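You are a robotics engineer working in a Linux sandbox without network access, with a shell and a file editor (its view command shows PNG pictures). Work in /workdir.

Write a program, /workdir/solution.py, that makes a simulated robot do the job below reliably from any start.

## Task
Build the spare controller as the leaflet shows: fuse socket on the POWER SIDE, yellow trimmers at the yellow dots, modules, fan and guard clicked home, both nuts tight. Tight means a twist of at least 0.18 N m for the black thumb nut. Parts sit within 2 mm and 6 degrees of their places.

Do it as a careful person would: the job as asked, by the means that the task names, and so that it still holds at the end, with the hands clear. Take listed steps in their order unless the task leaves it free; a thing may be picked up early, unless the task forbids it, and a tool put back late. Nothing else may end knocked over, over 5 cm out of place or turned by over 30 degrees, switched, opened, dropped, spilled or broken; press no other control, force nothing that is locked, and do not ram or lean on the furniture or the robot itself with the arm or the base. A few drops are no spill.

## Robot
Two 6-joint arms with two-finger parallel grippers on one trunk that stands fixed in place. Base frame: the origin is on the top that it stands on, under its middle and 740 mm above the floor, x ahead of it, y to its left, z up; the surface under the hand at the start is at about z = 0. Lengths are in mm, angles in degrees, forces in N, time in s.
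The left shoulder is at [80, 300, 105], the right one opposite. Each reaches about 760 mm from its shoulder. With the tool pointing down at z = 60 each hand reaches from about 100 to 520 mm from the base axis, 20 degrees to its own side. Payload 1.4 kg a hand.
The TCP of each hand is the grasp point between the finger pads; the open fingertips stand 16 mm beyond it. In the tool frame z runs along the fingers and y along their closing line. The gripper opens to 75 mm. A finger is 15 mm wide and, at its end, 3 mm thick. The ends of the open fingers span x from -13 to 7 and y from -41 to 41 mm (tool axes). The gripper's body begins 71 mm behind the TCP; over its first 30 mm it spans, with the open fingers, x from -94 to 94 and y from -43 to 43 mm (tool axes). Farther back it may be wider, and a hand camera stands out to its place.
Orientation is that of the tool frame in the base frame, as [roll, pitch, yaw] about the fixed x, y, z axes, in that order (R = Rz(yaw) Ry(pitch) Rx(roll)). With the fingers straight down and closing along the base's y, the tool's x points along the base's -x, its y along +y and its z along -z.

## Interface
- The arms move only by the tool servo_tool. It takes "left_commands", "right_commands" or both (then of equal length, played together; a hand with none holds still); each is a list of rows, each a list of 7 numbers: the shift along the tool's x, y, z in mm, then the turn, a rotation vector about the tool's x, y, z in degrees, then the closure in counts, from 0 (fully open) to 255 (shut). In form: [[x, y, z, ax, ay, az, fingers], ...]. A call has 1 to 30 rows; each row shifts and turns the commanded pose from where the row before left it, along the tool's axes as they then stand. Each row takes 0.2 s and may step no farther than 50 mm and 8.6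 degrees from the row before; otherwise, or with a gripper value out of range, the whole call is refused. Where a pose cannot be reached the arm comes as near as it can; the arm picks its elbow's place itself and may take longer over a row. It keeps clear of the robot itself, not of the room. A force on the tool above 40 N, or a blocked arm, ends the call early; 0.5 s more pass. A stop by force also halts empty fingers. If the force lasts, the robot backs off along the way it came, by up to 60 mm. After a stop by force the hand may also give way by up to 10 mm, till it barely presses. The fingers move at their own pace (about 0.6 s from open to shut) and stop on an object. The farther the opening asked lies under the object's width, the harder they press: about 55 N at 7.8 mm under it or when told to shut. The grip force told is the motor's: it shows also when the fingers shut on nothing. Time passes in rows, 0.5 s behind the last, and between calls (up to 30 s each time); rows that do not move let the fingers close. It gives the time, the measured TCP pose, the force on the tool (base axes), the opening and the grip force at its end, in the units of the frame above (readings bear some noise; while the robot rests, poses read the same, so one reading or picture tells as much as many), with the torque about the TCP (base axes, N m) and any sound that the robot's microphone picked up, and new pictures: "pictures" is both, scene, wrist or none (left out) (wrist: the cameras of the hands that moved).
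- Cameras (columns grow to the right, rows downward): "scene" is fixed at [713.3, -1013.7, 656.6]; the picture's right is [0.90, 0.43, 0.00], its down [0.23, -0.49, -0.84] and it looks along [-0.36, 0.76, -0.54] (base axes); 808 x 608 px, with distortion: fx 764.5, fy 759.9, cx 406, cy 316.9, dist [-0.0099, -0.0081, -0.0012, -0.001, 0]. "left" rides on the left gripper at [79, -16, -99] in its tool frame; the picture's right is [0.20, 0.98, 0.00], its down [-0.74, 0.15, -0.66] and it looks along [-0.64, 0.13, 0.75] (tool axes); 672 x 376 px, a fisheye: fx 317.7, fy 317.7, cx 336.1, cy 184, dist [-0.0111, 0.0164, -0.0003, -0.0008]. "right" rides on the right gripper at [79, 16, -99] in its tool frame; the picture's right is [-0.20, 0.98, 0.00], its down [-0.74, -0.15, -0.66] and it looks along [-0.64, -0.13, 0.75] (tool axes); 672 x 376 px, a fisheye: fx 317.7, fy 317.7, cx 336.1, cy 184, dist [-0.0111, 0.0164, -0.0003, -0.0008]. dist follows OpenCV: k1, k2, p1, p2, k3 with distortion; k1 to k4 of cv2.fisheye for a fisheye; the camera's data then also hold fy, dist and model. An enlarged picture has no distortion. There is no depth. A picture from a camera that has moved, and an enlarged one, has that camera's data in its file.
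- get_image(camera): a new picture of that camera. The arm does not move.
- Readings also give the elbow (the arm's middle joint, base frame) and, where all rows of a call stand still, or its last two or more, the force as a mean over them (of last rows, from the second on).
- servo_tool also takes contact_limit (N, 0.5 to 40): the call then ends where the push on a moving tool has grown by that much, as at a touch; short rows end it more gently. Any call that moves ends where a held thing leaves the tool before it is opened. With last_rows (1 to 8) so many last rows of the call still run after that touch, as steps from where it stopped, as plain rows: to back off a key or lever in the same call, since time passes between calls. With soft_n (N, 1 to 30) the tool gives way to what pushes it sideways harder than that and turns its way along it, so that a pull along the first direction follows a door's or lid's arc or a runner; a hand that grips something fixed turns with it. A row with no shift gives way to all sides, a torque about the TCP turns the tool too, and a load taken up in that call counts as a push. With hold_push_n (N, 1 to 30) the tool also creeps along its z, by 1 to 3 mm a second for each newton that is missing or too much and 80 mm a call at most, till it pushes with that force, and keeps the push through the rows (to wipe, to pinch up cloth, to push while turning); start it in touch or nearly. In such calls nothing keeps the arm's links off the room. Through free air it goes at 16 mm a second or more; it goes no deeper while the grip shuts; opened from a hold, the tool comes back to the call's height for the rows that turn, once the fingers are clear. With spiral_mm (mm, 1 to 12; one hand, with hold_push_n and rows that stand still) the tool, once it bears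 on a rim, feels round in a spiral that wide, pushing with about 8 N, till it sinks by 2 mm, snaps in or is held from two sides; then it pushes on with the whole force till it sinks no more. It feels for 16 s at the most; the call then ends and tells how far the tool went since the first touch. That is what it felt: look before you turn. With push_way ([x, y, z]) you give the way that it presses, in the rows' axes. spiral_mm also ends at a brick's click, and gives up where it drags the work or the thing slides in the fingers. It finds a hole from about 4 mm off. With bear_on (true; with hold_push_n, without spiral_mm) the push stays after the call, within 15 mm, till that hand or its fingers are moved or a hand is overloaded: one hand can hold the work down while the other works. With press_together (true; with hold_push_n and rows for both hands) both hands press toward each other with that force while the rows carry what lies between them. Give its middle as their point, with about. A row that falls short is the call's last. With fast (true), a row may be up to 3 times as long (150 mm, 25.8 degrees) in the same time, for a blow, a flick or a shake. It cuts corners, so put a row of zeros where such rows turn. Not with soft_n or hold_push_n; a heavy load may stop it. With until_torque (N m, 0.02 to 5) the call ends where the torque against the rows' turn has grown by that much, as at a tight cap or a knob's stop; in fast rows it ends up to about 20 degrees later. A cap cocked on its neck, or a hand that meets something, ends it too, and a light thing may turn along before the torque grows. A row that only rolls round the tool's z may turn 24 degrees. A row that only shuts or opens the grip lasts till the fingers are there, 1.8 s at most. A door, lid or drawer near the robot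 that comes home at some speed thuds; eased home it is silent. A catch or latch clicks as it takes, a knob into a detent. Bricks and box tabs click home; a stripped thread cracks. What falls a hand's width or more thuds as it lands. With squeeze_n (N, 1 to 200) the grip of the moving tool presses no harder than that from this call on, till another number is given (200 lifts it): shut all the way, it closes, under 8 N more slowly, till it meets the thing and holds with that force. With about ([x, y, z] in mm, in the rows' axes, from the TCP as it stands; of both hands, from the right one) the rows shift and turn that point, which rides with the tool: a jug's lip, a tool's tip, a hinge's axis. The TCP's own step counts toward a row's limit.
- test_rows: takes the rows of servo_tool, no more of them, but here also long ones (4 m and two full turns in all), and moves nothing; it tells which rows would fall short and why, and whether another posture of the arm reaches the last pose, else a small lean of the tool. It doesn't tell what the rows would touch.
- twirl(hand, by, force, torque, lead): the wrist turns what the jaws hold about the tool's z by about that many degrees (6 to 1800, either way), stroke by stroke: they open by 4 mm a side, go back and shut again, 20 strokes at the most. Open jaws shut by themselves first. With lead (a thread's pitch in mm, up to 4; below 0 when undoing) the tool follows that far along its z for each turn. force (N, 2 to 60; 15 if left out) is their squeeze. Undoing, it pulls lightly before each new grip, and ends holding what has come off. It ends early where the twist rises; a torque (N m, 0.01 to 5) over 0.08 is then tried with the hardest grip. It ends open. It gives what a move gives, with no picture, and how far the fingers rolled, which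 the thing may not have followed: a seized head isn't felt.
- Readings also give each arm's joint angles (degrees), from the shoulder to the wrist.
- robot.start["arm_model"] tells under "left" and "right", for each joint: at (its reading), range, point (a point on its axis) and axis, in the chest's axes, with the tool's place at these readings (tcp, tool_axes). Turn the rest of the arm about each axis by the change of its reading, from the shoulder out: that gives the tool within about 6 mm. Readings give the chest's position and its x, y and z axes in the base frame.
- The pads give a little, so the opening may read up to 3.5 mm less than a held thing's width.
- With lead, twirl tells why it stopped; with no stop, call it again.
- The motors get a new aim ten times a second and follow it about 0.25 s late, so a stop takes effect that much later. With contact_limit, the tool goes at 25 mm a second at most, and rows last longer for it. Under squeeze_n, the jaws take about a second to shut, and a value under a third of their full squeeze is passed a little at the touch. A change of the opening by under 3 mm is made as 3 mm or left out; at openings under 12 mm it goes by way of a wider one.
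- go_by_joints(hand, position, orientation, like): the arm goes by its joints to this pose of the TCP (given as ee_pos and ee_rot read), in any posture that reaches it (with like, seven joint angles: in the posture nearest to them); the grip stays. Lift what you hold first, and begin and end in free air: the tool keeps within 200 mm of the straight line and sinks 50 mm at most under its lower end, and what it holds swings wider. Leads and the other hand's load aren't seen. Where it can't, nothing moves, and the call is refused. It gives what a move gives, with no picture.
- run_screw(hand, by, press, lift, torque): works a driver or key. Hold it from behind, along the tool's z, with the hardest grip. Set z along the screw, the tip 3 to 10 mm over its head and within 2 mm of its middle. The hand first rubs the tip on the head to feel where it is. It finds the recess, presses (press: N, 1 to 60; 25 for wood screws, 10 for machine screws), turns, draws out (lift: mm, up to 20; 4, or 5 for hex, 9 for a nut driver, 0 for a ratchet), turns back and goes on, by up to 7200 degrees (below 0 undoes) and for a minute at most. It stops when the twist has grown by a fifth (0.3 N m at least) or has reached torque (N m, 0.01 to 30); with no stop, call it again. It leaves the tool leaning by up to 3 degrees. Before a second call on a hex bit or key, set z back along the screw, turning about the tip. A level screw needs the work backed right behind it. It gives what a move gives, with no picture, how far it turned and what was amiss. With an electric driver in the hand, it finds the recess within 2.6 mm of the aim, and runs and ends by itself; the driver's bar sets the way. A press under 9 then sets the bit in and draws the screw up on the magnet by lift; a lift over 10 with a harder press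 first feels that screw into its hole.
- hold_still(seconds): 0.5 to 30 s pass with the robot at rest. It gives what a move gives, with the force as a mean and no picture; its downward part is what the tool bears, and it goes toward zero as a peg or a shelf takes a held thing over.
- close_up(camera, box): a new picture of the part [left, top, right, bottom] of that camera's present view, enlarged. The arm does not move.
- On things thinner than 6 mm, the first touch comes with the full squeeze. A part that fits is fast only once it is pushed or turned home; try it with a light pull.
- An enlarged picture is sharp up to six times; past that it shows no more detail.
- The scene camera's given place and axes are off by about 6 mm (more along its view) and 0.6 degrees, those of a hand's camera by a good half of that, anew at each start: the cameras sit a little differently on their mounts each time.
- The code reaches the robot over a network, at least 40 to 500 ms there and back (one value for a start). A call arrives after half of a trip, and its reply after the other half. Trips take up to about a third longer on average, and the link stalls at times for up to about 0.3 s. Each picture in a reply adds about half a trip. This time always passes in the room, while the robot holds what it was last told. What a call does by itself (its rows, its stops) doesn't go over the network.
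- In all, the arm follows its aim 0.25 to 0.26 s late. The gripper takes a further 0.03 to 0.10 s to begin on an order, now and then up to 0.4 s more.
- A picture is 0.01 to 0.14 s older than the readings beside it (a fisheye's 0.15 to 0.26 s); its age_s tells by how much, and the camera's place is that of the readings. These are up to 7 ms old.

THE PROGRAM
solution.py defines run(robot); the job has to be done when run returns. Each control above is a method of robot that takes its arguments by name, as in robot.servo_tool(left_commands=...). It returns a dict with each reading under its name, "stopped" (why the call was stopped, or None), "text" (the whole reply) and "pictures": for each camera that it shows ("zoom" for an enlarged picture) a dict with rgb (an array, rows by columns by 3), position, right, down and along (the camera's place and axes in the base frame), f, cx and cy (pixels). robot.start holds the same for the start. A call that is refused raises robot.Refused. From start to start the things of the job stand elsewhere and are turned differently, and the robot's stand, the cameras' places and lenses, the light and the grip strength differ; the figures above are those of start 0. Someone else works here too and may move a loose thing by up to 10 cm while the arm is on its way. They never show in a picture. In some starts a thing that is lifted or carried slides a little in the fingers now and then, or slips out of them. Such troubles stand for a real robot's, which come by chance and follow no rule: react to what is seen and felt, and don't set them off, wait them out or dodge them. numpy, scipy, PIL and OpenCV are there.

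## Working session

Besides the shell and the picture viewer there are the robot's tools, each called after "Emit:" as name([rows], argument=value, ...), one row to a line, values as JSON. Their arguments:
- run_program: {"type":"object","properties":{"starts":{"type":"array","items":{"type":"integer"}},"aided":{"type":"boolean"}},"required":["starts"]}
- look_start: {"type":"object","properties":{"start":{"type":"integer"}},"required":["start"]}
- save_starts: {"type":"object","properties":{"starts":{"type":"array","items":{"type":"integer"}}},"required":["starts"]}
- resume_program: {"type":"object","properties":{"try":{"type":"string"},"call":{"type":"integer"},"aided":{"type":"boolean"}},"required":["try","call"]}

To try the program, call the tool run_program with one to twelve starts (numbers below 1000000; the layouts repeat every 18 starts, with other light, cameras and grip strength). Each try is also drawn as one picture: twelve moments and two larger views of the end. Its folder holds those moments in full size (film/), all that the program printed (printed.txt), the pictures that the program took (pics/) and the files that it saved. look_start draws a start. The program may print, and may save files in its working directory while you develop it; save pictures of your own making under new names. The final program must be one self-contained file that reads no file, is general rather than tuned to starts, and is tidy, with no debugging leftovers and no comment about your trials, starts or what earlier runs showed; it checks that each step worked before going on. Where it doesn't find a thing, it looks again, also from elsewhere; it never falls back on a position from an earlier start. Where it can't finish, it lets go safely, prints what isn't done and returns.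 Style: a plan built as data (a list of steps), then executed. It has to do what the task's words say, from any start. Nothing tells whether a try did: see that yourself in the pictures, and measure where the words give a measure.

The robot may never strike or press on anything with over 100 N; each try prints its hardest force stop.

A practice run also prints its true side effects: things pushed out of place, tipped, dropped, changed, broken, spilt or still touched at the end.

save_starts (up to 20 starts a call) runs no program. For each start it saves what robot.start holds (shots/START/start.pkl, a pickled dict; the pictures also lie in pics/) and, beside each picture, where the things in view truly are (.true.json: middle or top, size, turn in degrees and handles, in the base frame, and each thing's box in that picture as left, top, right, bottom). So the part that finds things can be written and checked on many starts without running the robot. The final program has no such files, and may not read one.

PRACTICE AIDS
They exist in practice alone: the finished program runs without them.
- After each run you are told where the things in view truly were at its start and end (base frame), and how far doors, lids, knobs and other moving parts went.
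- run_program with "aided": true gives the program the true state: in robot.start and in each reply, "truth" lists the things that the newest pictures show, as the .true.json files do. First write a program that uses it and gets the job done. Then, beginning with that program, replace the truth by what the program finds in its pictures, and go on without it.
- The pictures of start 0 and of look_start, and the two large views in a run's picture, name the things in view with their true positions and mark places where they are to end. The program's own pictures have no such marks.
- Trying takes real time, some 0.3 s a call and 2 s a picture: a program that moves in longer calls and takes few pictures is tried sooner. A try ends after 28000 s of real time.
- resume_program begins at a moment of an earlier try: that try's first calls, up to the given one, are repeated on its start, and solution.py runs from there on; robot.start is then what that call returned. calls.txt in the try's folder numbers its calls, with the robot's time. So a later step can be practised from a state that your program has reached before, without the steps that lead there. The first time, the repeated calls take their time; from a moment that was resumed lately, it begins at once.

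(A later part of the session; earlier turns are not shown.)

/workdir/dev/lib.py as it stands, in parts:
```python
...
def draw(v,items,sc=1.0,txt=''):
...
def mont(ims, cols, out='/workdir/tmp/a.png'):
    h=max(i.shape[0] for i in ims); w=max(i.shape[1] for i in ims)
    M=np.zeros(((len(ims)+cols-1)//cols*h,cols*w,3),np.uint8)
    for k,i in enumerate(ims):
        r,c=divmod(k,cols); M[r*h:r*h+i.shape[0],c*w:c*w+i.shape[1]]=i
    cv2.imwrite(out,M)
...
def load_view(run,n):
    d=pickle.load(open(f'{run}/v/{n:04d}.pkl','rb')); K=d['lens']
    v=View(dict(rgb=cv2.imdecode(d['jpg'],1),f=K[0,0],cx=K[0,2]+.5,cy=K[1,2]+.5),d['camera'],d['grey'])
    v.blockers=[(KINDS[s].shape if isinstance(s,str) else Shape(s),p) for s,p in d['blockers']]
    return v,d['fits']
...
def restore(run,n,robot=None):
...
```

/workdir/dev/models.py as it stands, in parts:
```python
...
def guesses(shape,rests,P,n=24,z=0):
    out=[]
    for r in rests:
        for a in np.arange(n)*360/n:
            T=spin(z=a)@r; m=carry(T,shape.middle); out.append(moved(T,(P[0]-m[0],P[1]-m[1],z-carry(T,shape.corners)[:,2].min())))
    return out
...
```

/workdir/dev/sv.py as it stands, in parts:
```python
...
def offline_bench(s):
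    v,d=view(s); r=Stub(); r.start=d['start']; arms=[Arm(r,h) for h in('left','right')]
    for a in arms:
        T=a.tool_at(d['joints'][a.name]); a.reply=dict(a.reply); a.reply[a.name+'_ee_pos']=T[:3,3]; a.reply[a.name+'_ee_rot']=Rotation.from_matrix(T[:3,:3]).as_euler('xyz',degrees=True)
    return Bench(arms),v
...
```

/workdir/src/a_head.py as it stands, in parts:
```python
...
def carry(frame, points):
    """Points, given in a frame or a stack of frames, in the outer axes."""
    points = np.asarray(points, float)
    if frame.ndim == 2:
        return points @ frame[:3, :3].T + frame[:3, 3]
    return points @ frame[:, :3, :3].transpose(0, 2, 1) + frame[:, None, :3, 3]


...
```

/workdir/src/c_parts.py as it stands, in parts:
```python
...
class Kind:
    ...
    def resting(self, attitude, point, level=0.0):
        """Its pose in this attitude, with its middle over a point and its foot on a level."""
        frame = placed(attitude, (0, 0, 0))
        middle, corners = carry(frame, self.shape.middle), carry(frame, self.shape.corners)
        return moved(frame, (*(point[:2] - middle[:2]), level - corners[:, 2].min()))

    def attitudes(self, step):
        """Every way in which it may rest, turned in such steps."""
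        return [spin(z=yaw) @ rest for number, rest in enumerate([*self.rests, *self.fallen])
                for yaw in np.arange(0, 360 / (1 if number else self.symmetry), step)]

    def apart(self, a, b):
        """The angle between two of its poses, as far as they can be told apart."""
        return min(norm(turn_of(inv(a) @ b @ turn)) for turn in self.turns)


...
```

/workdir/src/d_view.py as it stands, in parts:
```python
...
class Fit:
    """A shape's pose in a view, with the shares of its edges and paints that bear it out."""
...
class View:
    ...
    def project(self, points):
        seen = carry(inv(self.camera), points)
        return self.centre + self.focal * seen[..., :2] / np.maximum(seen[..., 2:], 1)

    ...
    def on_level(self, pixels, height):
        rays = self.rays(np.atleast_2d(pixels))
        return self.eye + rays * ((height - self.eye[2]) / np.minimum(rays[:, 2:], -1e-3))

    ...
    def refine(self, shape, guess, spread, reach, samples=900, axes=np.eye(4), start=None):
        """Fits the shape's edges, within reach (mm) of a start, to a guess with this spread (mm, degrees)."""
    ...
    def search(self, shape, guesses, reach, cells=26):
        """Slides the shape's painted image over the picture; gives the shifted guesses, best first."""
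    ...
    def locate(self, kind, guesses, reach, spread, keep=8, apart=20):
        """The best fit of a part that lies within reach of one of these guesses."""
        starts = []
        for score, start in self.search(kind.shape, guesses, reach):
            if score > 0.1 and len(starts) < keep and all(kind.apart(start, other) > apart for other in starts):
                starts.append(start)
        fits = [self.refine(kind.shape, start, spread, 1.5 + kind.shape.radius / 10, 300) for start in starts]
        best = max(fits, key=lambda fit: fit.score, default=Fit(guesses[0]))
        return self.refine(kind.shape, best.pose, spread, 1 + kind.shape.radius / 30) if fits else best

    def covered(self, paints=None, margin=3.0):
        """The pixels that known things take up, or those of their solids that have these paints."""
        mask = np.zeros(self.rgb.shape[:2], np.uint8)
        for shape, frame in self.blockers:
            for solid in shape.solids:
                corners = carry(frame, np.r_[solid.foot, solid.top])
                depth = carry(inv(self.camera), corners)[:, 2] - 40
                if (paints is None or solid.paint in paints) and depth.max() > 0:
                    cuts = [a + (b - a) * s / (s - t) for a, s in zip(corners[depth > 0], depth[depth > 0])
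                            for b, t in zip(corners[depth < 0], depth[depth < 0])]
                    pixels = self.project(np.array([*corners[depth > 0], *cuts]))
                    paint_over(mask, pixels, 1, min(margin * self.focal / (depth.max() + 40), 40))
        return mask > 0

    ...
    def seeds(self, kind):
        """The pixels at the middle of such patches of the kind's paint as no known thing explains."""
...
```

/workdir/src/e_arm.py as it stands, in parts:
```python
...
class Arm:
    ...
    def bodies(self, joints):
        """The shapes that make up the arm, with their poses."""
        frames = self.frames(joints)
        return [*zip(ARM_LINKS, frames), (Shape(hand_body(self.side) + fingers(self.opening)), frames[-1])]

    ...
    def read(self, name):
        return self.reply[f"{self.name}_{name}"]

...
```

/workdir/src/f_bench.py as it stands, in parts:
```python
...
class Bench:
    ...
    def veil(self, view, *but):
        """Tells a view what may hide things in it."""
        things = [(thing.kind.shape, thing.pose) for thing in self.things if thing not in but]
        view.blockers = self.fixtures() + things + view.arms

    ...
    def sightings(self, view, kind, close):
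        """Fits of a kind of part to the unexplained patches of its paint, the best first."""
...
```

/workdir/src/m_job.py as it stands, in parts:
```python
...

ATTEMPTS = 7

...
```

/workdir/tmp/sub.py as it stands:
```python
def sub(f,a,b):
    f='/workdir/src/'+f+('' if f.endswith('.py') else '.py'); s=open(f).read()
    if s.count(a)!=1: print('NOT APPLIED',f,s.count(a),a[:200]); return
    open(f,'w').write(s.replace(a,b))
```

```bash
cd /workdir; cat > tmp/h5.py <<'EOF'
import sys; sys.path.insert(0,'/workdir/dev')
from lib import *
job=restore('040_start26',656); b=job.bench; k=KINDS['fuse']; ims=[]
for n in (669,739,711):
    v,fits=load_view('runs/040_start26',n); v.blockers=[(s,p) for s,p in v.blockers if s is not FUSE]
    px=v.seeds(k)[0]; point=v.on_level(px,10)[0]; r=k.shape.radius
    res=v.search(k.shape,[k.resting(e,point,0) for e in k.attitudes(15)],.8*r)
    out=[]
    for sc,T in res[:14]:
        f=v.refine(k.shape,T,(r/2,r/2,4,3,3,15),1.5+r/10,300); out.append(f)
        print(n,round(sc,3),T[2,:3].round(1),f'{f.edges:.2f}x{f.paints:.2f}',carry(f.pose,k.shape.middle).round(1))
    f=max(out,key=lambda f:f.score); c=(v.project(point)*3).astype(int)
    ims.append(draw(v,[(k.shape,f.pose,(0,255,255))],3)[c[1]-200:c[1]+200,c[0]-200:c[0]+200])
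mont(ims,3)
EOF
python tmp/h5.py
```

```text
669 0.56 [0. 1. 0.] 0.74x0.93 [ 362.3 -368.9    0.6]
669 0.535 [-1.  0.  0.] 0.29x0.91 [ 368.8 -367.3    8. ]
669 0.53 [0. 0. 1.] 0.45x0.96 [ 368.1 -366.9   11.2]
669 0.526 [0. 1. 0.] 0.76x0.93 [ 362.4 -369.5    1.4]
669 0.52 [-1.  0.  0.] 0.41x0.96 [ 368.3 -367.     9.4]
669 0.519 [ 0.  0. -1.] 0.42x0.96 [ 368.2 -367.6   12.8]
669 0.519 [ 0.  0. -1.] 0.40x0.96 [ 368.2 -367.6   12.8]
669 0.511 [0. 1. 0.] 0.53x0.86 [ 360.9 -368.9    3.2]
669 0.51 [-1.  0.  0.] 0.50x0.95 [ 368.4 -366.9   10.1]
669 0.508 [0. 1. 0.] 0.52x0.87 [ 361.  -369.5    3.7]
669 0.492 [ 0.  0. -1.] 0.69x0.90 [ 364.4 -374.5   15.3]
669 0.492 [ 0.  0. -1.] 0.69x0.90 [ 364.4 -374.5   15.3]
669 0.49 [-1.  0.  0.] 0.27x0.96 [ 366.9 -367.    11.8]
669 0.489 [0. 1. 0.] 0.32x0.88 [ 361.7 -370.4    1.7]
739 0.619 [0. 1. 0.] 0.68x1.00 [ 271.5 -252.3    0.2]
739 0.589 [0. 1. 0.] 0.75x1.00 [ 271.7 -252.1   -5.3]
739 0.58 [0. 1. 0.] 0.51x0.93 [ 270.2 -251.5    0.5]
739 0.573 [0. 1. 0.] 0.51x0.93 [ 270.2 -251.6    0.7]
739 0.556 [0. 1. 0.] 0.44x0.93 [ 272.  -253.6    3. ]
739 0.547 [0. 1. 0.] 0.38x0.91 [ 272.  -253.4    3. ]
739 0.542 [ 0.  0. -1.] 0.69x1.00 [ 268.  -258.     6.2]
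739 0.542 [ 0.  0. -1.] 0.69x1.00 [ 268.  -258.     6.1]
739 0.539 [0. 1. 0.] 0.32x0.90 [ 269.8 -252.     5.3]
739 0.533 [0. 1. 0.] 0.64x1.00 [ 271.6 -252.4    0.8]
739 0.532 [-1.  0.  0.] 0.46x0.98 [ 267.4 -248.8    7.5]
739 0.531 [0. 1. 0.] 0.50x0.96 [ 271.6 -252.5    1.9]
739 0.528 [0. 1. 0.] 0.46x0.93 [ 272.  -253.5    3. ]
739 0.528 [0. 1. 0.] 0.32x0.88 [ 273.8 -252.6    5. ]
711 0.617 [0. 1. 0.] 0.58x0.99 [ 362.8 -369.6   -1.7]
711 0.59 [0. 1. 0.] 0.62x0.99 [ 362.8 -370.1   -1.1]
711 0.582 [0. 1. 0.] 0.49x0.95 [ 364.2 -370.1    0.7]
711 0.57 [0. 1. 0.] 0.53x0.96 [ 362.8 -369.8   -2.5]
711 0.539 [0. 1. 0.] 0.37x0.92 [ 364.3 -370.8    4.8]
711 0.539 [0. 1. 0.] 0.35x0.93 [ 362.2 -370.8    3.7]
711 0.536 [0. 0. 1.] 0.42x0.96 [ 357.  -370.4    9.8]
711 0.536 [0. 1. 0.] 0.38x0.92 [ 364.3 -370.8    5.1]
711 0.534 [0. 0. 1.] 0.60x0.97 [ 366.6 -369.3    9.3]
711 0.533 [0. 1. 0.] 0.68x0.99 [ 362.8 -370.1   -1.1]
711 0.531 [-1.  0.  0.] 0.55x0.98 [ 367.1 -368.9    7.8]
711 0.53 [0. 1. 0.] 0.48x0.95 [ 362.5 -370.2    1. ]
711 0.529 [ 0.  0. -1.] 0.46x0.99 [ 363.2 -376.4    7.8]
711 0.529 [ 0.  0. -1.] 0.48x0.99 [ 363.2 -376.4    8.1]
```

View /workdir/tmp/a.png

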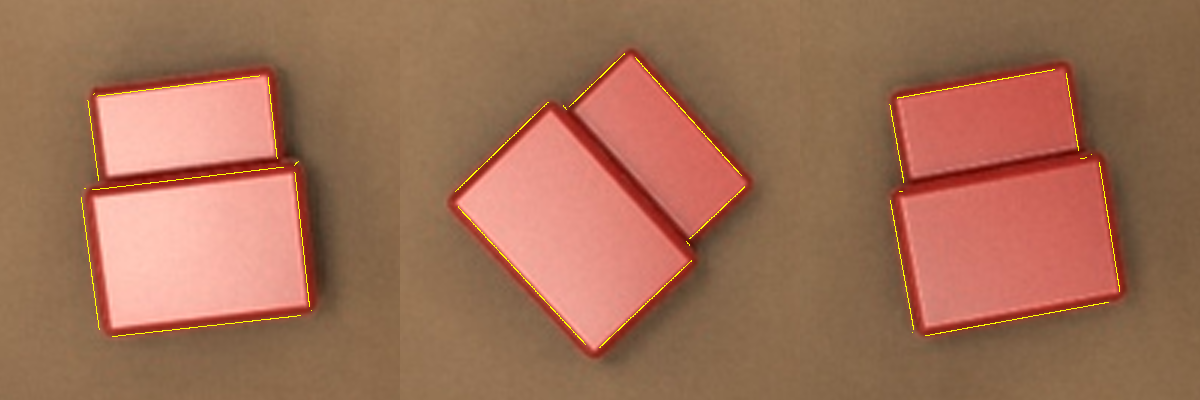

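```bash
cd /workdir; python - <<'EOF'
import sys; sys.path.insert(0,'/workdir/tmp')
from sub import sub
s=open('/workdir/src/d_view.py').read()
a=s.index('        starts = []\n        for score, start in self.search'); b=s.index('    def covered(')
sub('d_view',s[a:b],'''        starts, best, most = [], None, 0.0
        for score, start in self.search(kind.shape, guesses, reach):
            if score > 0.1 and len(starts) < keep and all(kind.apart(start, other) > apart for other in starts):
                starts.append(start)
                fit = self.refine(kind.shape, start, spread, 1.5 + kind.shape.radius / 10, 300)
                if fit.score + score > most:
                    best, most = fit.pose, fit.score + score
        return self.refine(kind.shape, best, spread, 1 + kind.shape.radius / 30) if starts else Fit(guesses[0])

''')
sub('m_job','ATTEMPTS = 7','ATTEMPTS = 10')
EOF
mkdir -p tmp/keep; cp tmp/bench1??.pkl tmp/keep/; (python tmp/t9.py "range(100,109)" > tmp/o1.txt & python tmp/t9.py "range(109,118)" > tmp/o2.txt; wait); cat tmp/o1.txt tmp/o2.txt; cat dev/full.py
```

```text
10 15s ['MISS fuse(hidden)'] low: [('driv', 0.5)] lacks ['rail']
11 15s ['YAW radio 90'] low: [] lacks ['rail']
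102 no base
13 15s [] low: [('tray', 0.51), ('driv', 0.55)] lacks []
14 13s ['MISS driver'] low: [] lacks ['rail']
15 14s [] low: [('boar', 0.53)] lacks ['rail']
16 14s ['MISS board(hidden)', 'YAW driver 89'] low: [('driv', 0.5)] lacks []
17 14s [] low: [('driv', 0.54), ('driv', 0.52), ('driv', 0.48)] lacks ['rail']
0 15s ['YAW radio 87'] low: [] lacks []
1 10s ['MISS hood(hidden)', 'MISS driver(hidden)', 'MISS driver(hidden)', 'MISS driver(hidden)', 'MISS driver(hidden)', 'MISS fuse(hidden)', 'MISS radio(hidden)'] low: [('nut', 0.53), ('nut', 0.52)] lacks ['tray', 'rail']
2 15s ['YAW terminal block 90'] low: [('rail', 0.51)] lacks []
3 17s ['EXTRA driver', 'MISS driver(hidden)', 'MISS terminal block'] low: [('tray', 0.49), ('driv', 0.53)] lacks []
4 15s ['MISS driver'] low: [('nut', 0.53)] lacks []
5 14s ['MISS board', 'MISS driver(hidden)'] low: [('driv', 0.51), ('driv', 0.45)] lacks ['rail']
114 no base
7 15s [] low: [] lacks ['rail']
8 16s [] low: [('driv', 0.53), ('radi', 0.54)] lacks []
9 15s ['MISS driver'] low: [('driv', 0.55), ('driv', 0.53)] lacks ['rail']
import sys; sys.path.insert(0,'/workdir/dev')
import lib
def run(robot):
    lib.run(lib.Counted(robot))
    lib.DEV('END',data=f'maxrss {__import__("resource").getrusage(0).ru_maxrss//1024} MB wall {lib.time.time()-lib.T0:.0f} cpu {lib.time.process_time():.0f}')
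```

```bash
cd /workdir; cat > tmp/h6.py <<'EOF'
import sys; sys.path.insert(0,'/workdir/dev')
from sv import *
ims=[]
for s in (102,114,113,104):
    b,v=offline_bench(s)
    for a in b.arms: v.arms+=a.bodies(a.joints)
    b.veil(v); items=[]
    for name in ('hood','base','board'):
        k=KINDS[name]; f=b.sightings(v,k,False)[:2]
        print(s,name,[(f'{x.edges:.2f}x{x.paints:.2f}/{x.shown:.2f}',carry(x.pose,k.shape.middle).round(0)) for x in f])
        if f: items.append((k.shape,f[0].pose,(0,0,255)))
    ims.append(draw(v,items,.38))
mont(ims,2)
EOF
python tmp/h6.py
```

```text
102 hood [('0.92x0.84/1.00', array([510., 676.,  24.])), ('0.00x0.00/0.00', array([571., 239.,  22.]))]
102 base [('0.39x0.81/1.00', array([511., 676.,  33.])), ('0.00x0.00/0.00', array([571., 239.,  33.]))]
102 board [('0.96x0.80/0.45', array([263., 603.,  16.])), ('0.00x0.00/0.00', array([795., 402.,  10.]))]
114 hood [('0.93x0.81/1.00', array([415., 856.,  25.])), ('0.00x0.00/0.00', array([560., 453.,  22.]))]
114 base [('0.33x0.80/1.00', array([430., 873.,  34.])), ('0.00x0.00/0.00', array([560., 453.,  33.]))]
114 board [('0.00x0.00/0.00', array([761., 674.,  10.])), ('0.00x0.00/0.00', array([737., 528.,  10.]))]
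113 hood [('0.96x0.84/1.00', array([478., 387.,  25.])), ('0.39x0.70/1.00', array([296.,  64.,  21.]))]
113 base [('0.80x0.98/1.00', array([302.,  59.,  31.])), ('0.26x0.82/1.00', array([492., 389.,  33.]))]
113 board [('0.93x0.87/0.42', array([269., 400.,  12.])), ('0.00x0.00/0.00', array([746.,  85.,  10.]))]
104 hood [('0.94x0.84/1.00', array([266., 119.,  20.])), ('0.33x0.68/1.00', array([ 387., -258.,   21.]))]
104 base [('0.80x0.96/1.00', array([ 393., -255.,   32.])), ('0.34x0.79/1.00', array([266., 119.,  31.]))]
104 board [('0.91x0.72/0.89', array([110., -94.,  12.])), ('0.00x0.00/0.00', array([647., 163.,  10.]))]
```

View /workdir/tmp/a.png

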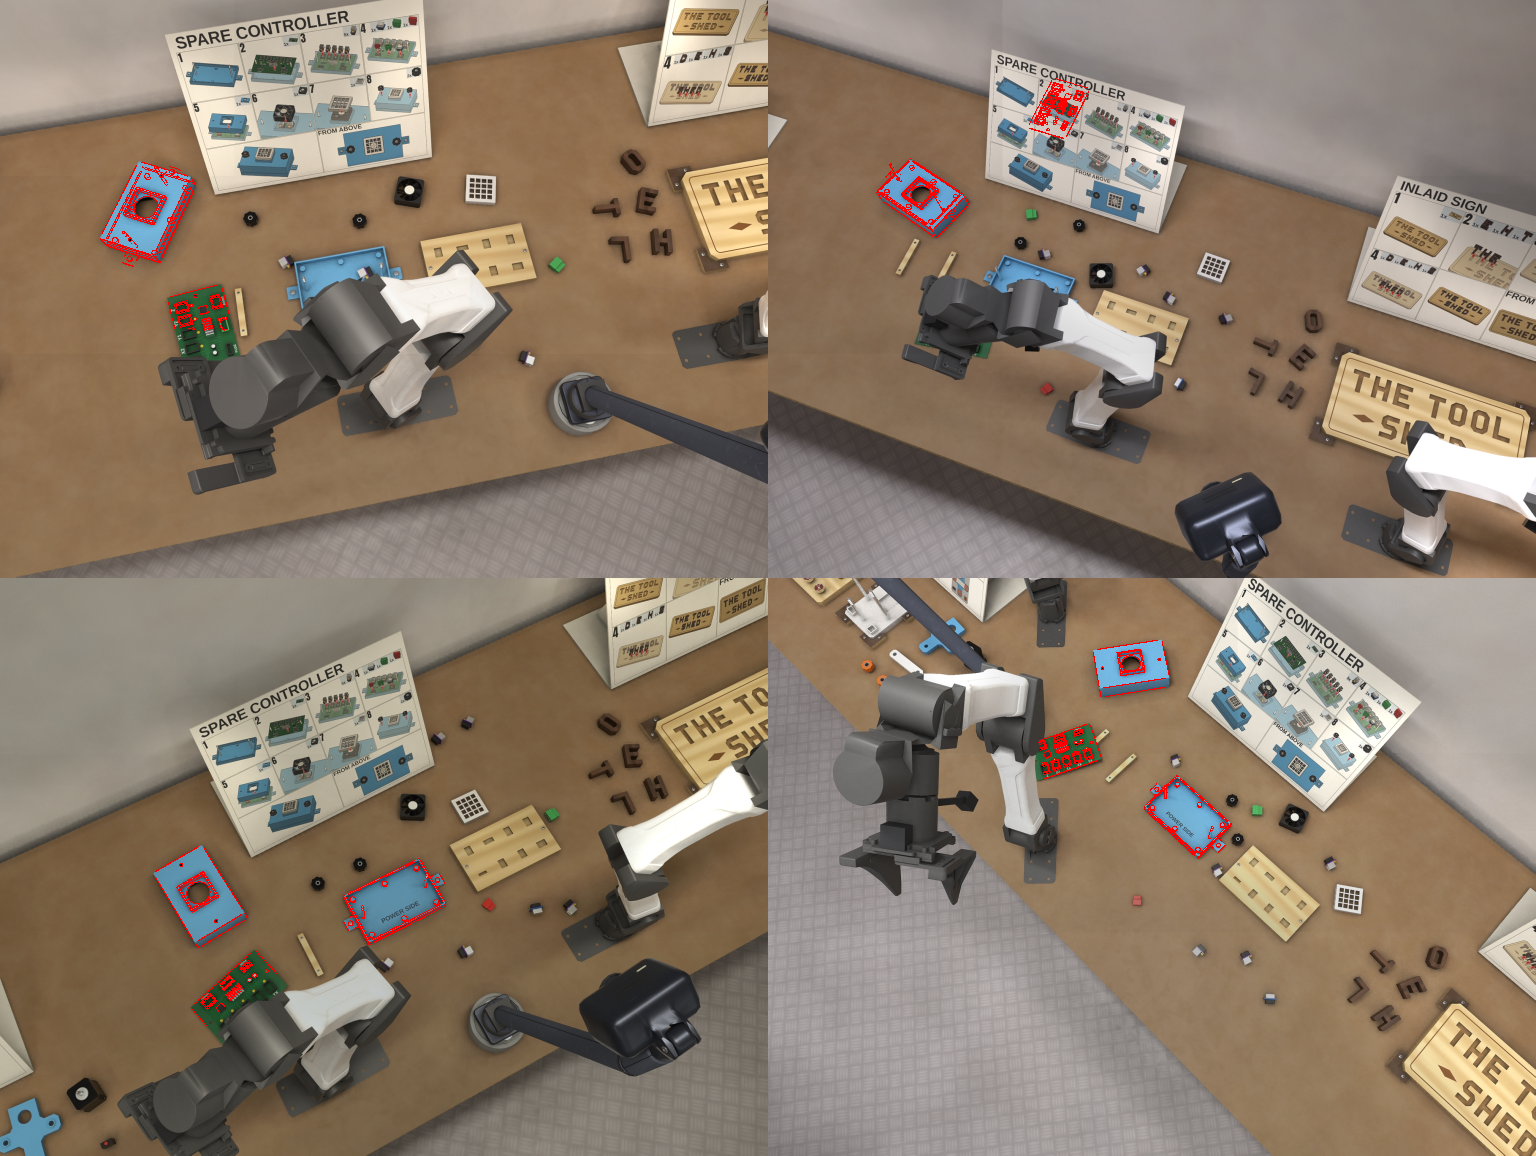

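```bash
cd /workdir; cp dev/full.py solution.py
```

```text
(no output)
```

Emit:
run_program(starts=[19,20,21,40,23,24,25,27])

```text
start 19: the program ran to its end; ended at 3013 s after 1280 calls; force stops 0; side effects: none; picture: runs/041_start19/film.png
truly, at the start (base frame, mm): circuit board middle [121.0, 44.0, 16.0], turned 129.0 degrees; blue hood middle [340.0, 220.0, 23.0], turned 20.0 degrees; motor driver middle [229.0, -155.0, 8.0], turned -111.0 degrees; motor driver middle [701.0, -306.0, 8.0], turned -30.0 degrees; motor driver middle [691.0, -411.0, 8.0], turned -97.0 degrees; motor driver middle [438.0, -394.0, 8.0], turned 47.0 degrees; motor driver middle [379.0, -267.0, 8.0], turned -31.0 degrees; red fuse middle [522.0, -237.0, 4.0], turned -82.0 degrees; terminal block middle [357.0, -172.0, 11.0], turned -19.0 degrees; radio module middle [591.0, -540.0, 8.0], turned 141.0 degrees; black fan middle [622.0, -205.0, 10.0], turned 105.0 degrees; white fan guard middle [762.0, -269.0, 5.0], turned 64.0 degrees; black thumb nut middle [451.0, -105.0, 8.0], turned 85.0 degrees; black thumb nut middle [468.0, -41.0, 8.0], turned -59.0 degrees; leaflet middle [611.0, 45.0, 133.0], turned -45.0 degrees; l-shaped letter middle [718.0, -562.0, 9.0], turned 125.0 degrees
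truly, at the end (base frame, mm): circuit board middle [385.0, -180.0, 20.0], turned -45.0 degrees; blue hood middle [385.0, -182.0, 38.0], turned -45.0 degrees; motor driver middle [422.0, -179.0, 24.0], turned -45.0 degrees; motor driver middle [441.0, -197.0, 24.0], turned -45.0 degrees; red fuse middle [329.0, -170.0, 23.0], turned 134.0 degrees; terminal block middle [360.0, -204.0, 23.0], turned 135.0 degrees; black fan middle [385.0, -182.0, 61.0], turned -135.0 degrees; white fan guard middle [385.0, -182.0, 69.0], turned 135.0 degrees; black thumb nut middle [433.0, -228.0, 58.0], turned -142.0 degrees; black thumb nut middle [337.0, -132.0, 58.0], turned 44.0 degrees; stepper motor middle [-123.0, 228.0, 36.0], turned 55.0 degrees
driver 1: the driver is not where it was
radio: the fingers missed the radio
radio: the fingers missed the radio
fuse: the fuse is not where it was
fuse: the fuse is not where it was
The controller is built.

start 20: the program ran to its end; ended at 2404 s after 1158 calls; force stops 0; side effects: none; picture: runs/041_start20/film.png
truly, at the start (base frame, mm): circuit board middle [143.0, -91.0, 16.0], turned 161.0 degrees; blue hood middle [296.0, 50.0, 23.0], turned -52.0 degrees; motor driver middle [429.0, -450.0, 8.0], turned 23.0 degrees; motor driver middle [671.0, -261.0, 8.0], turned 119.0 degrees; motor driver middle [651.0, -349.0, 8.0], turned -81.0 degrees; motor driver middle [306.0, -196.0, 8.0], turned -9.0 degrees; motor driver middle [345.0, -298.0, 8.0], turned 34.0 degrees; red fuse middle [506.0, -180.0, 4.0], turned 121.0 degrees; terminal block middle [290.0, -271.0, 7.0], turned 2.0 degrees; radio module middle [511.0, -587.0, 8.0], turned 111.0 degrees; black fan middle [635.0, -211.0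, 10.0], turned -153.0 degrees; white fan guard middle [682.0, -441.0, 5.0], turned -52.0 degrees; black thumb nut middle [419.0, -53.0, 8.0], turned -29.0 degrees; black thumb nut middle [577.0, -123.0, 8.0], turned 17.0 degrees; leaflet middle [617.0, 36.0, 133.0], turned -46.0 degrees; l-shaped letter middle [718.0, -562.0, 9.0], turned 125.0 degrees
truly, at the end (base frame, mm): blue hood middle [384.0, -179.0, 38.0], turned -45.0 degrees; motor driver middle [404.0, -162.0, 24.0], turned -45.0 degrees; motor driver middle [441.0, -198.0, 24.0], turned -45.0 degrees; red fuse middle [329.0, -172.0, 24.0], turned 136.0 degrees; black fan middle [384.0, -180.0, 61.0], turned -45.0 degrees; white fan guard middle [384.0, -180.0, 69.0], turned 45.0 degrees; black thumb nut middle [433.0, -228.0, 58.0], turned 141.0 degrees; black thumb nut middle [337.0, -132.0, 58.0], turned 52.0 degrees; leaflet middle [-192.0, 558.0, 133.0], turned -45.0 degrees; blue motor plate middle [-211.0, 298.0, 6.0], turned -49.0 degrees; roller base middle [-375.0, 375.0, 51.0], turned -45.0 degrees; stepper motor middle [-123.0, 228.0, 36.0], turned 55.0 degrees
radio: the radio is not where it was
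radio: the fingers missed the radio
fuse: the fingers missed the fuse
The controller is built.

start 21: the program ran to its end; ended at 330 s after 138 calls; force stops 0; side effects: none; picture: runs/041_start21/film.png
truly, at the start (base frame, mm): circuit board middle [105.0, 568.0, 10.0], turned -6.0 degrees; blue hood middle [404.0, 720.0, 23.0], turned -71.0 degrees; motor driver middle [164.0, 317.0, 8.0], turned 135.0 degrees; motor driver middle [445.0, 112.0, 8.0], turned -136.0 degrees; motor driver middle [479.0, 258.0, 8.0], turned -130.0 degrees; motor driver middle [137.0, 254.0, 8.0], turned 169.0 degrees; red fuse middle [134.0, 428.0, 4.0], turned 90.0 degrees; terminal block middle [309.0, 381.0, 16.0], turned 76.0 degrees; radio module middle [182.0, 239.0, 8.0], turned -28.0 degrees; black fan middle [432.0, 337.0, 10.0], turned 70.0 degrees; white fan guard middle [389.0, 193.0, 5.0], turned 84.0 degrees; black thumb nut middle [433.0, 526.0, 8.0], turned -2.0 degrees; black thumb nut middle [429.0, 469.0, 8.0], turned 171.0 degrees; routed sign board middle [295.0, -400.0, 9.0], turned -90.0 degrees; o-shaped letter middle [430.0, -135.0, 9.0], turned -70.0 degrees; e-shaped letter middle [345.0, -135.0, 9.0], turned -115.0 degrees
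truly, at the end (base frame, mm): circuit board middle [294.0, 450.0, 20.0], turned -90.0 degrees; blue hood middle [404.0, 720.0, 23.0], turned -71.0 degrees; motor driver middle [164.0, 317.0, 8.0], turned 135.0 degrees; motor driver middle [445.0, 112.0, 8.0], turned -136.0 degrees; motor driver middle [479.0, 258.0, 8.0], turned -130.0 degrees; motor driver middle [137.0, 254.0, 8.0], turned 169.0 degrees; motor driver middle [165.0, 52.0, 8.0], turned -112.0 degrees; red fuse middle [134.0, 428.0, 4.0], turned 90.0 degrees; terminal block middle [165.0, 655.0, 11.0], turned -8.0 degrees; radio module middle [182.0, 239.0, 8.0], turned -28.0 degrees; black fan middle [432.0, 337.0, 10.0], turned 70.0 degrees; white fan guard middle [389.0, 193.0, 5.0], turned 84.0 degrees; black thumb nut middle [433.0, 526.0, 8.0], turned -2.0 degrees; black thumb nut middle [429.0, 469.0, 8.0], turned 171.0 degrees
driver 1: the left arm was stopped: out of reach
driver 1: the left arm was stopped: out of reach
driver 1: the left arm was stopped: out of reach
driver 1: the left arm was stopped: out of reach
driver 1: the left arm was stopped: out of reach
driver 1: the left arm was stopped: out of reach
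driver 1: the left arm was stopped: out of reach
driver 1: the left arm was stopped: out of reach
driver 1: the left arm was stopped: out of reach
driver 1: the left arm was stopped: out of reach
Not done: driver 1, driver 2, driver 3, driver 4, driver 5, radio, terminal block, fuse, hood, fan, guard, nut 1, nut 2

start 40: the program ran to its end; ended at 2018 s after 1063 calls; force stops 0; side effects: none; picture: runs/041_start40/film.png
truly, at the start (base frame, mm): circuit board middle [188.0, 641.0, 17.0], turned -11.0 degrees; blue hood middle [478.0, 805.0, 23.0], turned -124.0 degrees; motor driver middle [468.0, 49.0, 8.0], turned 97.0 degrees; motor driver middle [395.0, 161.0, 8.0], turned 31.0 degrees; motor driver middle [459.0, 431.0, 8.0], turned 134.0 degrees; motor driver middle [451.0, 149.0, 8.0], turned -44.0 degrees; motor driver middle [266.0, 443.0, 14.0], turned -23.0 degrees; red fuse middle [177.0, 248.0, 4.0], turned 36.0 degrees; terminal block middle [406.0, 415.0, 7.0], turned 132.0 degrees; black fan middle [381.0, 252.0, 10.0], turned 121.0 degrees; white fan guard middle [489.0, 165.0, 5.0], turned -79.0 degrees; black thumb nut middle [342.0, 636.0, 8.0], turned 79.0 degrees; black thumb nut middle [448.0, 310.0, 8.0], turned -173.0 degrees; routed sign board middle [295.0, -400.0, 9.0], turned -90.0 degrees; o-shaped letter middle [430.0, -135.0, 9.0], turned -70.0 degrees; e-shaped letter middle [345.0, -135.0, 9.0], turned -115.0 degrees
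truly, at the end (base frame, mm): circuit board middle [295.0, 449.0, 20.0], turned -90.0 degrees; blue hood middle [295.0, 449.0, 38.0], turned -90.0 degrees; motor driver middle [322.0, 397.0, 24.0], turned -90.0 degrees; motor driver middle [322.0, 449.0, 24.0], turned -90.0 degrees; motor driver middle [322.0, 501.0, 24.0], turned -90.0 degrees; motor driver middle [322.0, 423.0, 24.0], turned -90.0 degrees; motor driver middle [322.0, 475.0, 24.0], turned -90.0 degrees; terminal block middle [260.0, 449.0, 23.0], turned 90.0 degrees; black fan middle [295.0, 449.0, 61.0], turned -180.0 degrees; white fan guard middle [295.0, 449.0, 69.0], turned 0.0 degrees; black thumb nut middle [295.0, 518.0, 58.0], turned -94.0 degrees; black thumb nut middle [295.0, 382.0, 58.0], turned -146.0 degrees
driver 2: the driver is not where it was
radio: the radio is not where it was
radio: the fingers missed the radio
radio: the fingers missed the radio
radio: the fingers missed the radio
radio: the fingers missed the radio
fuse: the fuse is not where it was
hood: the hood is not where it was
The controller is built.

start 23: the program ran to its end; ended at 3180 s after 1272 calls; force stops 2, the hardest at 49 N; side effects: none; picture: runs/041_start23/film.png
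truly, at the start (base frame, mm): circuit board middle [264.0, 391.0, 16.0], turned 106.0 degrees; blue hood middle [475.0, 376.0, 23.0], turned 6.0 degrees; motor driver middle [126.0, -244.0, 8.0], turned -168.0 degrees; motor driver middle [192.0, 124.0, 8.0], turned -67.0 degrees; motor driver middle [574.0, -273.0, 8.0], turned -57.0 degrees; motor driver middle [145.0, -20.0, 8.0], turned -90.0 degrees; motor driver middle [570.0, -200.0, 8.0], turned -74.0 degrees; red fuse middle [204.0, -108.0, 4.0], turned 108.0 degrees; terminal block middle [309.0, -318.0, 7.0], turned -177.0 degrees; radio module middle [153.0, -183.0, 8.0], turned -106.0 degrees; black fan middle [453.0, -76.0, 10.0], turned -30.0 degrees; white fan guard middle [402.0, -179.0, 5.0], turned 89.0 degrees; black thumb nut middle [395.0, 165.0, 8.0], turned 166.0 degrees; black thumb nut middle [392.0, 74.0, 8.0], turned -78.0 degrees; t-shaped letter middle [345.0, -455.0, 9.0], turned 175.0 degrees; l-shaped letter middle [260.0, -455.0, 9.0], turned 80.0 degrees
truly, at the end (base frame, mm): 
board: the board is not where it was
board: the board cannot be taken hold of
board: the board cannot be taken hold of
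board: the board cannot be taken hold of
driver 1: the left arm was stopped: stopped in row 7 (left hand): the held thing left the tool; the commanded pose is now the measured one
driver 3: the fingers missed the driver
driver 4: the driver has slipped
radio: the fingers missed the radio
radio: the fingers missed the radio
radio: the left arm was stopped: stopped in row 6 (left hand): the held thing left the tool; the commanded pose is now the measured one
radio: the fingers missed the radio
radio: the fingers missed the radio
radio: the fingers missed the radio
terminal block: the left arm was stopped: stopped in row 7 (left hand): the held thing left the tool; the commanded pose is now the measured one
fuse: the fuse cannot be taken hold of
fuse: the fuse does not click home
fuse: the fuse has slipped
fuse: the left arm was stopped: stopped in row 17 (left hand): the held thing left the tool; the commanded pose is now the measured one
fuse: the fuse cannot be taken hold of
fuse: the fuse cannot be taken hold of
fuse: the fuse cannot be taken hold of
fuse: the fuse cannot be taken hold of
fuse: the fuse cannot be taken hold of
fuse: the fuse cannot be taken hold of
Not done: fuse, hood, fan, guard, nut 1, nut 2

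start 24: the program ran to its end; ended at 2186 s after 1077 calls; force stops 0; side effects: none; picture: runs/041_start24/film.png
truly, at the start (base frame, mm): circuit board middle [159.0, 655.0, 10.0], turned -82.0 degrees; blue hood middle [414.0, 862.0, 23.0], turned 74.0 degrees; motor driver middle [419.0, 338.0, 8.0], turned 144.0 degrees; motor driver middle [378.0, 264.0, 8.0], turned -99.0 degrees; motor driver middle [383.0, 555.0, 8.0], turned -51.0 degrees; motor driver middle [280.0, 500.0, 12.0], turned 84.0 degrees; motor driver middle [373.0, 139.0, 8.0], turned -50.0 degrees; red fuse middle [104.0, 430.0, 4.0], turned 59.0 degrees; terminal block middle [465.0, 621.0, 7.0], turned -151.0 degrees; radio module middle [205.0, 180.0, 8.0], turned 169.0 degrees; black fan middle [376.0, 419.0, 10.0], turned -69.0 degrees; white fan guard middle [478.0, 200.0, 5.0], turned 88.0 degrees; black thumb nut middle [389.0, 613.0, 8.0], turned 41.0 degrees; black thumb nut middle [474.0, 510.0, 8.0], turned 98.0 degrees; routed sign board middle [295.0, -300.0, 9.0], turned -90.0 degrees; leaflet middle [599.0, -300.0, 133.0], turned -90.0 degrees
truly, at the end (base frame, mm): circuit board middle [294.0, 549.0, 20.0], turned -90.0 degrees; blue hood middle [296.0, 549.0, 38.0], turned -90.0 degrees; motor driver middle [321.0, 550.0, 24.0], turned -90.0 degrees; motor driver middle [321.0, 524.0, 24.0], turned -90.0 degrees; motor driver middle [321.0, 576.0, 24.0], turned -90.0 degrees; motor driver middle [321.0, 498.0, 24.0], turned -90.0 degrees; red fuse middle [261.0, 595.0, 24.0], turned 90.0 degrees; terminal block middle [259.0, 549.0, 23.0], turned 90.0 degrees; black fan middle [296.0, 549.0, 61.0], turned -90.0 degrees; white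 fan guard middle [296.0, 549.0, 69.0], turned 180.0 degrees; black thumb nut middle [295.0, 618.0, 58.0], turned 62.0 degrees; black thumb nut middle [295.0, 482.0, 58.0], turned -41.0 degrees
hood: the hood is not where it was
hood: the hood is not where it was
The controller is built.

start 25: the program ran to its end; ended at 3007 s after 1368 calls; force stops 0; side effects: none; picture: runs/041_start25/film.png
truly, at the start (base frame, mm): circuit board middle [232.0, -125.0, 17.0], turned 49.0 degrees; blue hood middle [255.0, 108.0, 23.0], turned -36.0 degrees; motor driver middle [416.0, -381.0, 8.0], turned -131.0 degrees; motor driver middle [357.0, -47.0, 8.0], turned 162.0 degrees; motor driver middle [586.0, -513.0, 8.0], turned 84.0 degrees; motor driver middle [301.0, -241.0, 8.0], turned 32.0 degrees; motor driver middle [437.0, -274.0, 8.0], turned 153.0 degrees; red fuse middle [321.0, -370.0, 4.0], turned -21.0 degrees; terminal block middle [529.0, -529.0, 7.0], turned -142.0 degrees; radio module middle [632.0, -188.0, 8.0], turned -122.0 degrees; black fan middle [717.0, -217.0, 10.0], turned -34.0 degrees; white fan guard middle [719.0, -406.0, 5.0], turned -142.0 degrees; black thumb nut middle [427.0, 28.0, 8.0], turned 82.0 degrees; black thumb nut middle [548.0, -252.0, 8.0], turned 169.0 degrees; leaflet middle [611.0, 45.0, 133.0], turned -45.0 degrees; l-shaped letter middle [718.0, -562.0, 9.0], turned 125.0 degrees
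truly, at the end (base frame, mm): circuit board middle [385.0, -181.0, 20.0], turned -45.0 degrees; blue hood middle [384.0, -181.0, 38.0], turned 135.0 degrees; motor driver middle [367.0, -125.0, 24.0], turned -45.0 degrees; motor driver middle [404.0, -162.0, 24.0], turned -45.0 degrees; radio module middle [395.0, -236.0, 22.0], turned 136.0 degrees; black fan middle [384.0, -181.0, 61.0], turned 135.0 degrees; white fan guard middle [384.0, -181.0, 69.0], turned -45.0 degrees; black thumb nut middle [337.0, -132.0, 58.0], turned 101.0 degrees; black thumb nut middle [433.0, -228.0, 58.0], turned -42.0 degrees
driver 1: the driver is not where it was
driver 3: the right arm was stopped: stopped in row 20 (right hand): the held thing left the tool; the commanded pose is now the measured one
radio: the fingers missed the radio
fuse: the right arm was stopped: stopped in row 11 (right hand): the held thing left the tool; the commanded pose is now the measured one
fuse: the fingers missed the fuse
fuse: the fuse is not where it was
fuse: the fuse is not where it was
fuse: the right arm was stopped: stopped in row 6 (right hand): the held thing left the tool; the commanded pose is now the measured one
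nut 2: the fingers missed the nut
nut 2: the nut does not sit in its place
nut 2: the nut has slipped
nut 2: the right arm was stopped: stopped in row 6 (right hand): the held thing left the tool; the commanded pose is now the measured one
The controller is built.

start 27: the program ran to its end; ended at 4257 s after 2005 calls; force stops 0; side effects: none; picture: runs/041_start27/film.png
truly, at the start (base frame, mm): circuit board middle [159.0, -36.0, 18.0], turned 39.0 degrees; blue hood middle [330.0, 50.0, 23.0], turned -34.0 degrees; motor driver middle [432.0, -187.0, 12.0], turned -52.0 degrees; motor driver middle [380.0, -466.0, 8.0], turned -111.0 degrees; motor driver middle [512.0, -147.0, 8.0], turned 26.0 degrees; motor driver middle [713.0, -262.0, 8.0], turned 55.0 degrees; motor driver middle [275.0, -187.0, 8.0], turned 172.0 degrees; red fuse middle [338.0, -276.0, 4.0], turned 113.0 degrees; terminal block middle [639.0, -260.0, 7.0], turned 146.0 degrees; radio module middle [570.0, -276.0, 8.0], turned -124.0 degrees; black fan middle [592.0, -168.0, 10.0], turned 176.0 degrees; white fan guard middle [660.0, -321.0, 5.0], turned -57.0 degrees; black thumb nut middle [447.0, -113.0, 8.0], turned -134.0 degrees; black thumb nut middle [524.0, -69.0, 8.0], turned 89.0 degrees; leaflet middle [611.0, 45.0, 133.0], turned -45.0 degrees; l-shaped letter middle [718.0, -562.0, 9.0], turned 125.0 degrees
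truly, at the end (base frame, mm): circuit board middle [385.0, -180.0, 20.0], turned -45.0 degrees; blue hood middle [385.0, -181.0, 39.0], turned -45.0 degrees; motor driver middle [386.0, -142.0, 24.0], turned -45.0 degrees; motor driver middle [404.0, -161.0, 24.0], turned -46.0 degrees; motor driver middle [441.0, -198.0, 24.0], turned -45.0 degrees; terminal block middle [360.0, -204.0, 23.0], turned 135.0 degrees; radio module middle [395.0, -235.0, 22.0], turned 135.0 degrees; black fan middle [385.0, -181.0, 61.0], turned -135.0 degrees; white fan guard middle [385.0, -181.0, 69.0], turned 135.0 degrees; black thumb nut middle [433.0, -228.0, 58.0], turned 0.0 degrees; black thumb nut middle [525.0, -71.0, 12.0], turned 102.0 degrees; leaflet middle [-181.0, 535.0, 133.0], turned -33.0 degrees; blue motor plate middle [-211.0, 298.0, 6.0], turned -49.0 degrees; stepper motor middle [-123.0, 228.0, 36.0], turned 55.0 degrees
driver 5: the driver has slipped
nut 2: the fingers missed the nut
nut 2: the nut is nowhere to be found
nut 2: the nut is nowhere to be found
nut 2: the nut is nowhere to be found
nut 2: the nut is nowhere to be found
nut 2: the nut is nowhere to be found
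nut 2: the nut is nowhere to be found
nut 2: the nut is nowhere to be found
nut 2: the nut is nowhere to be found
nut 2: the nut is nowhere to be found
Not done: nut 2
```

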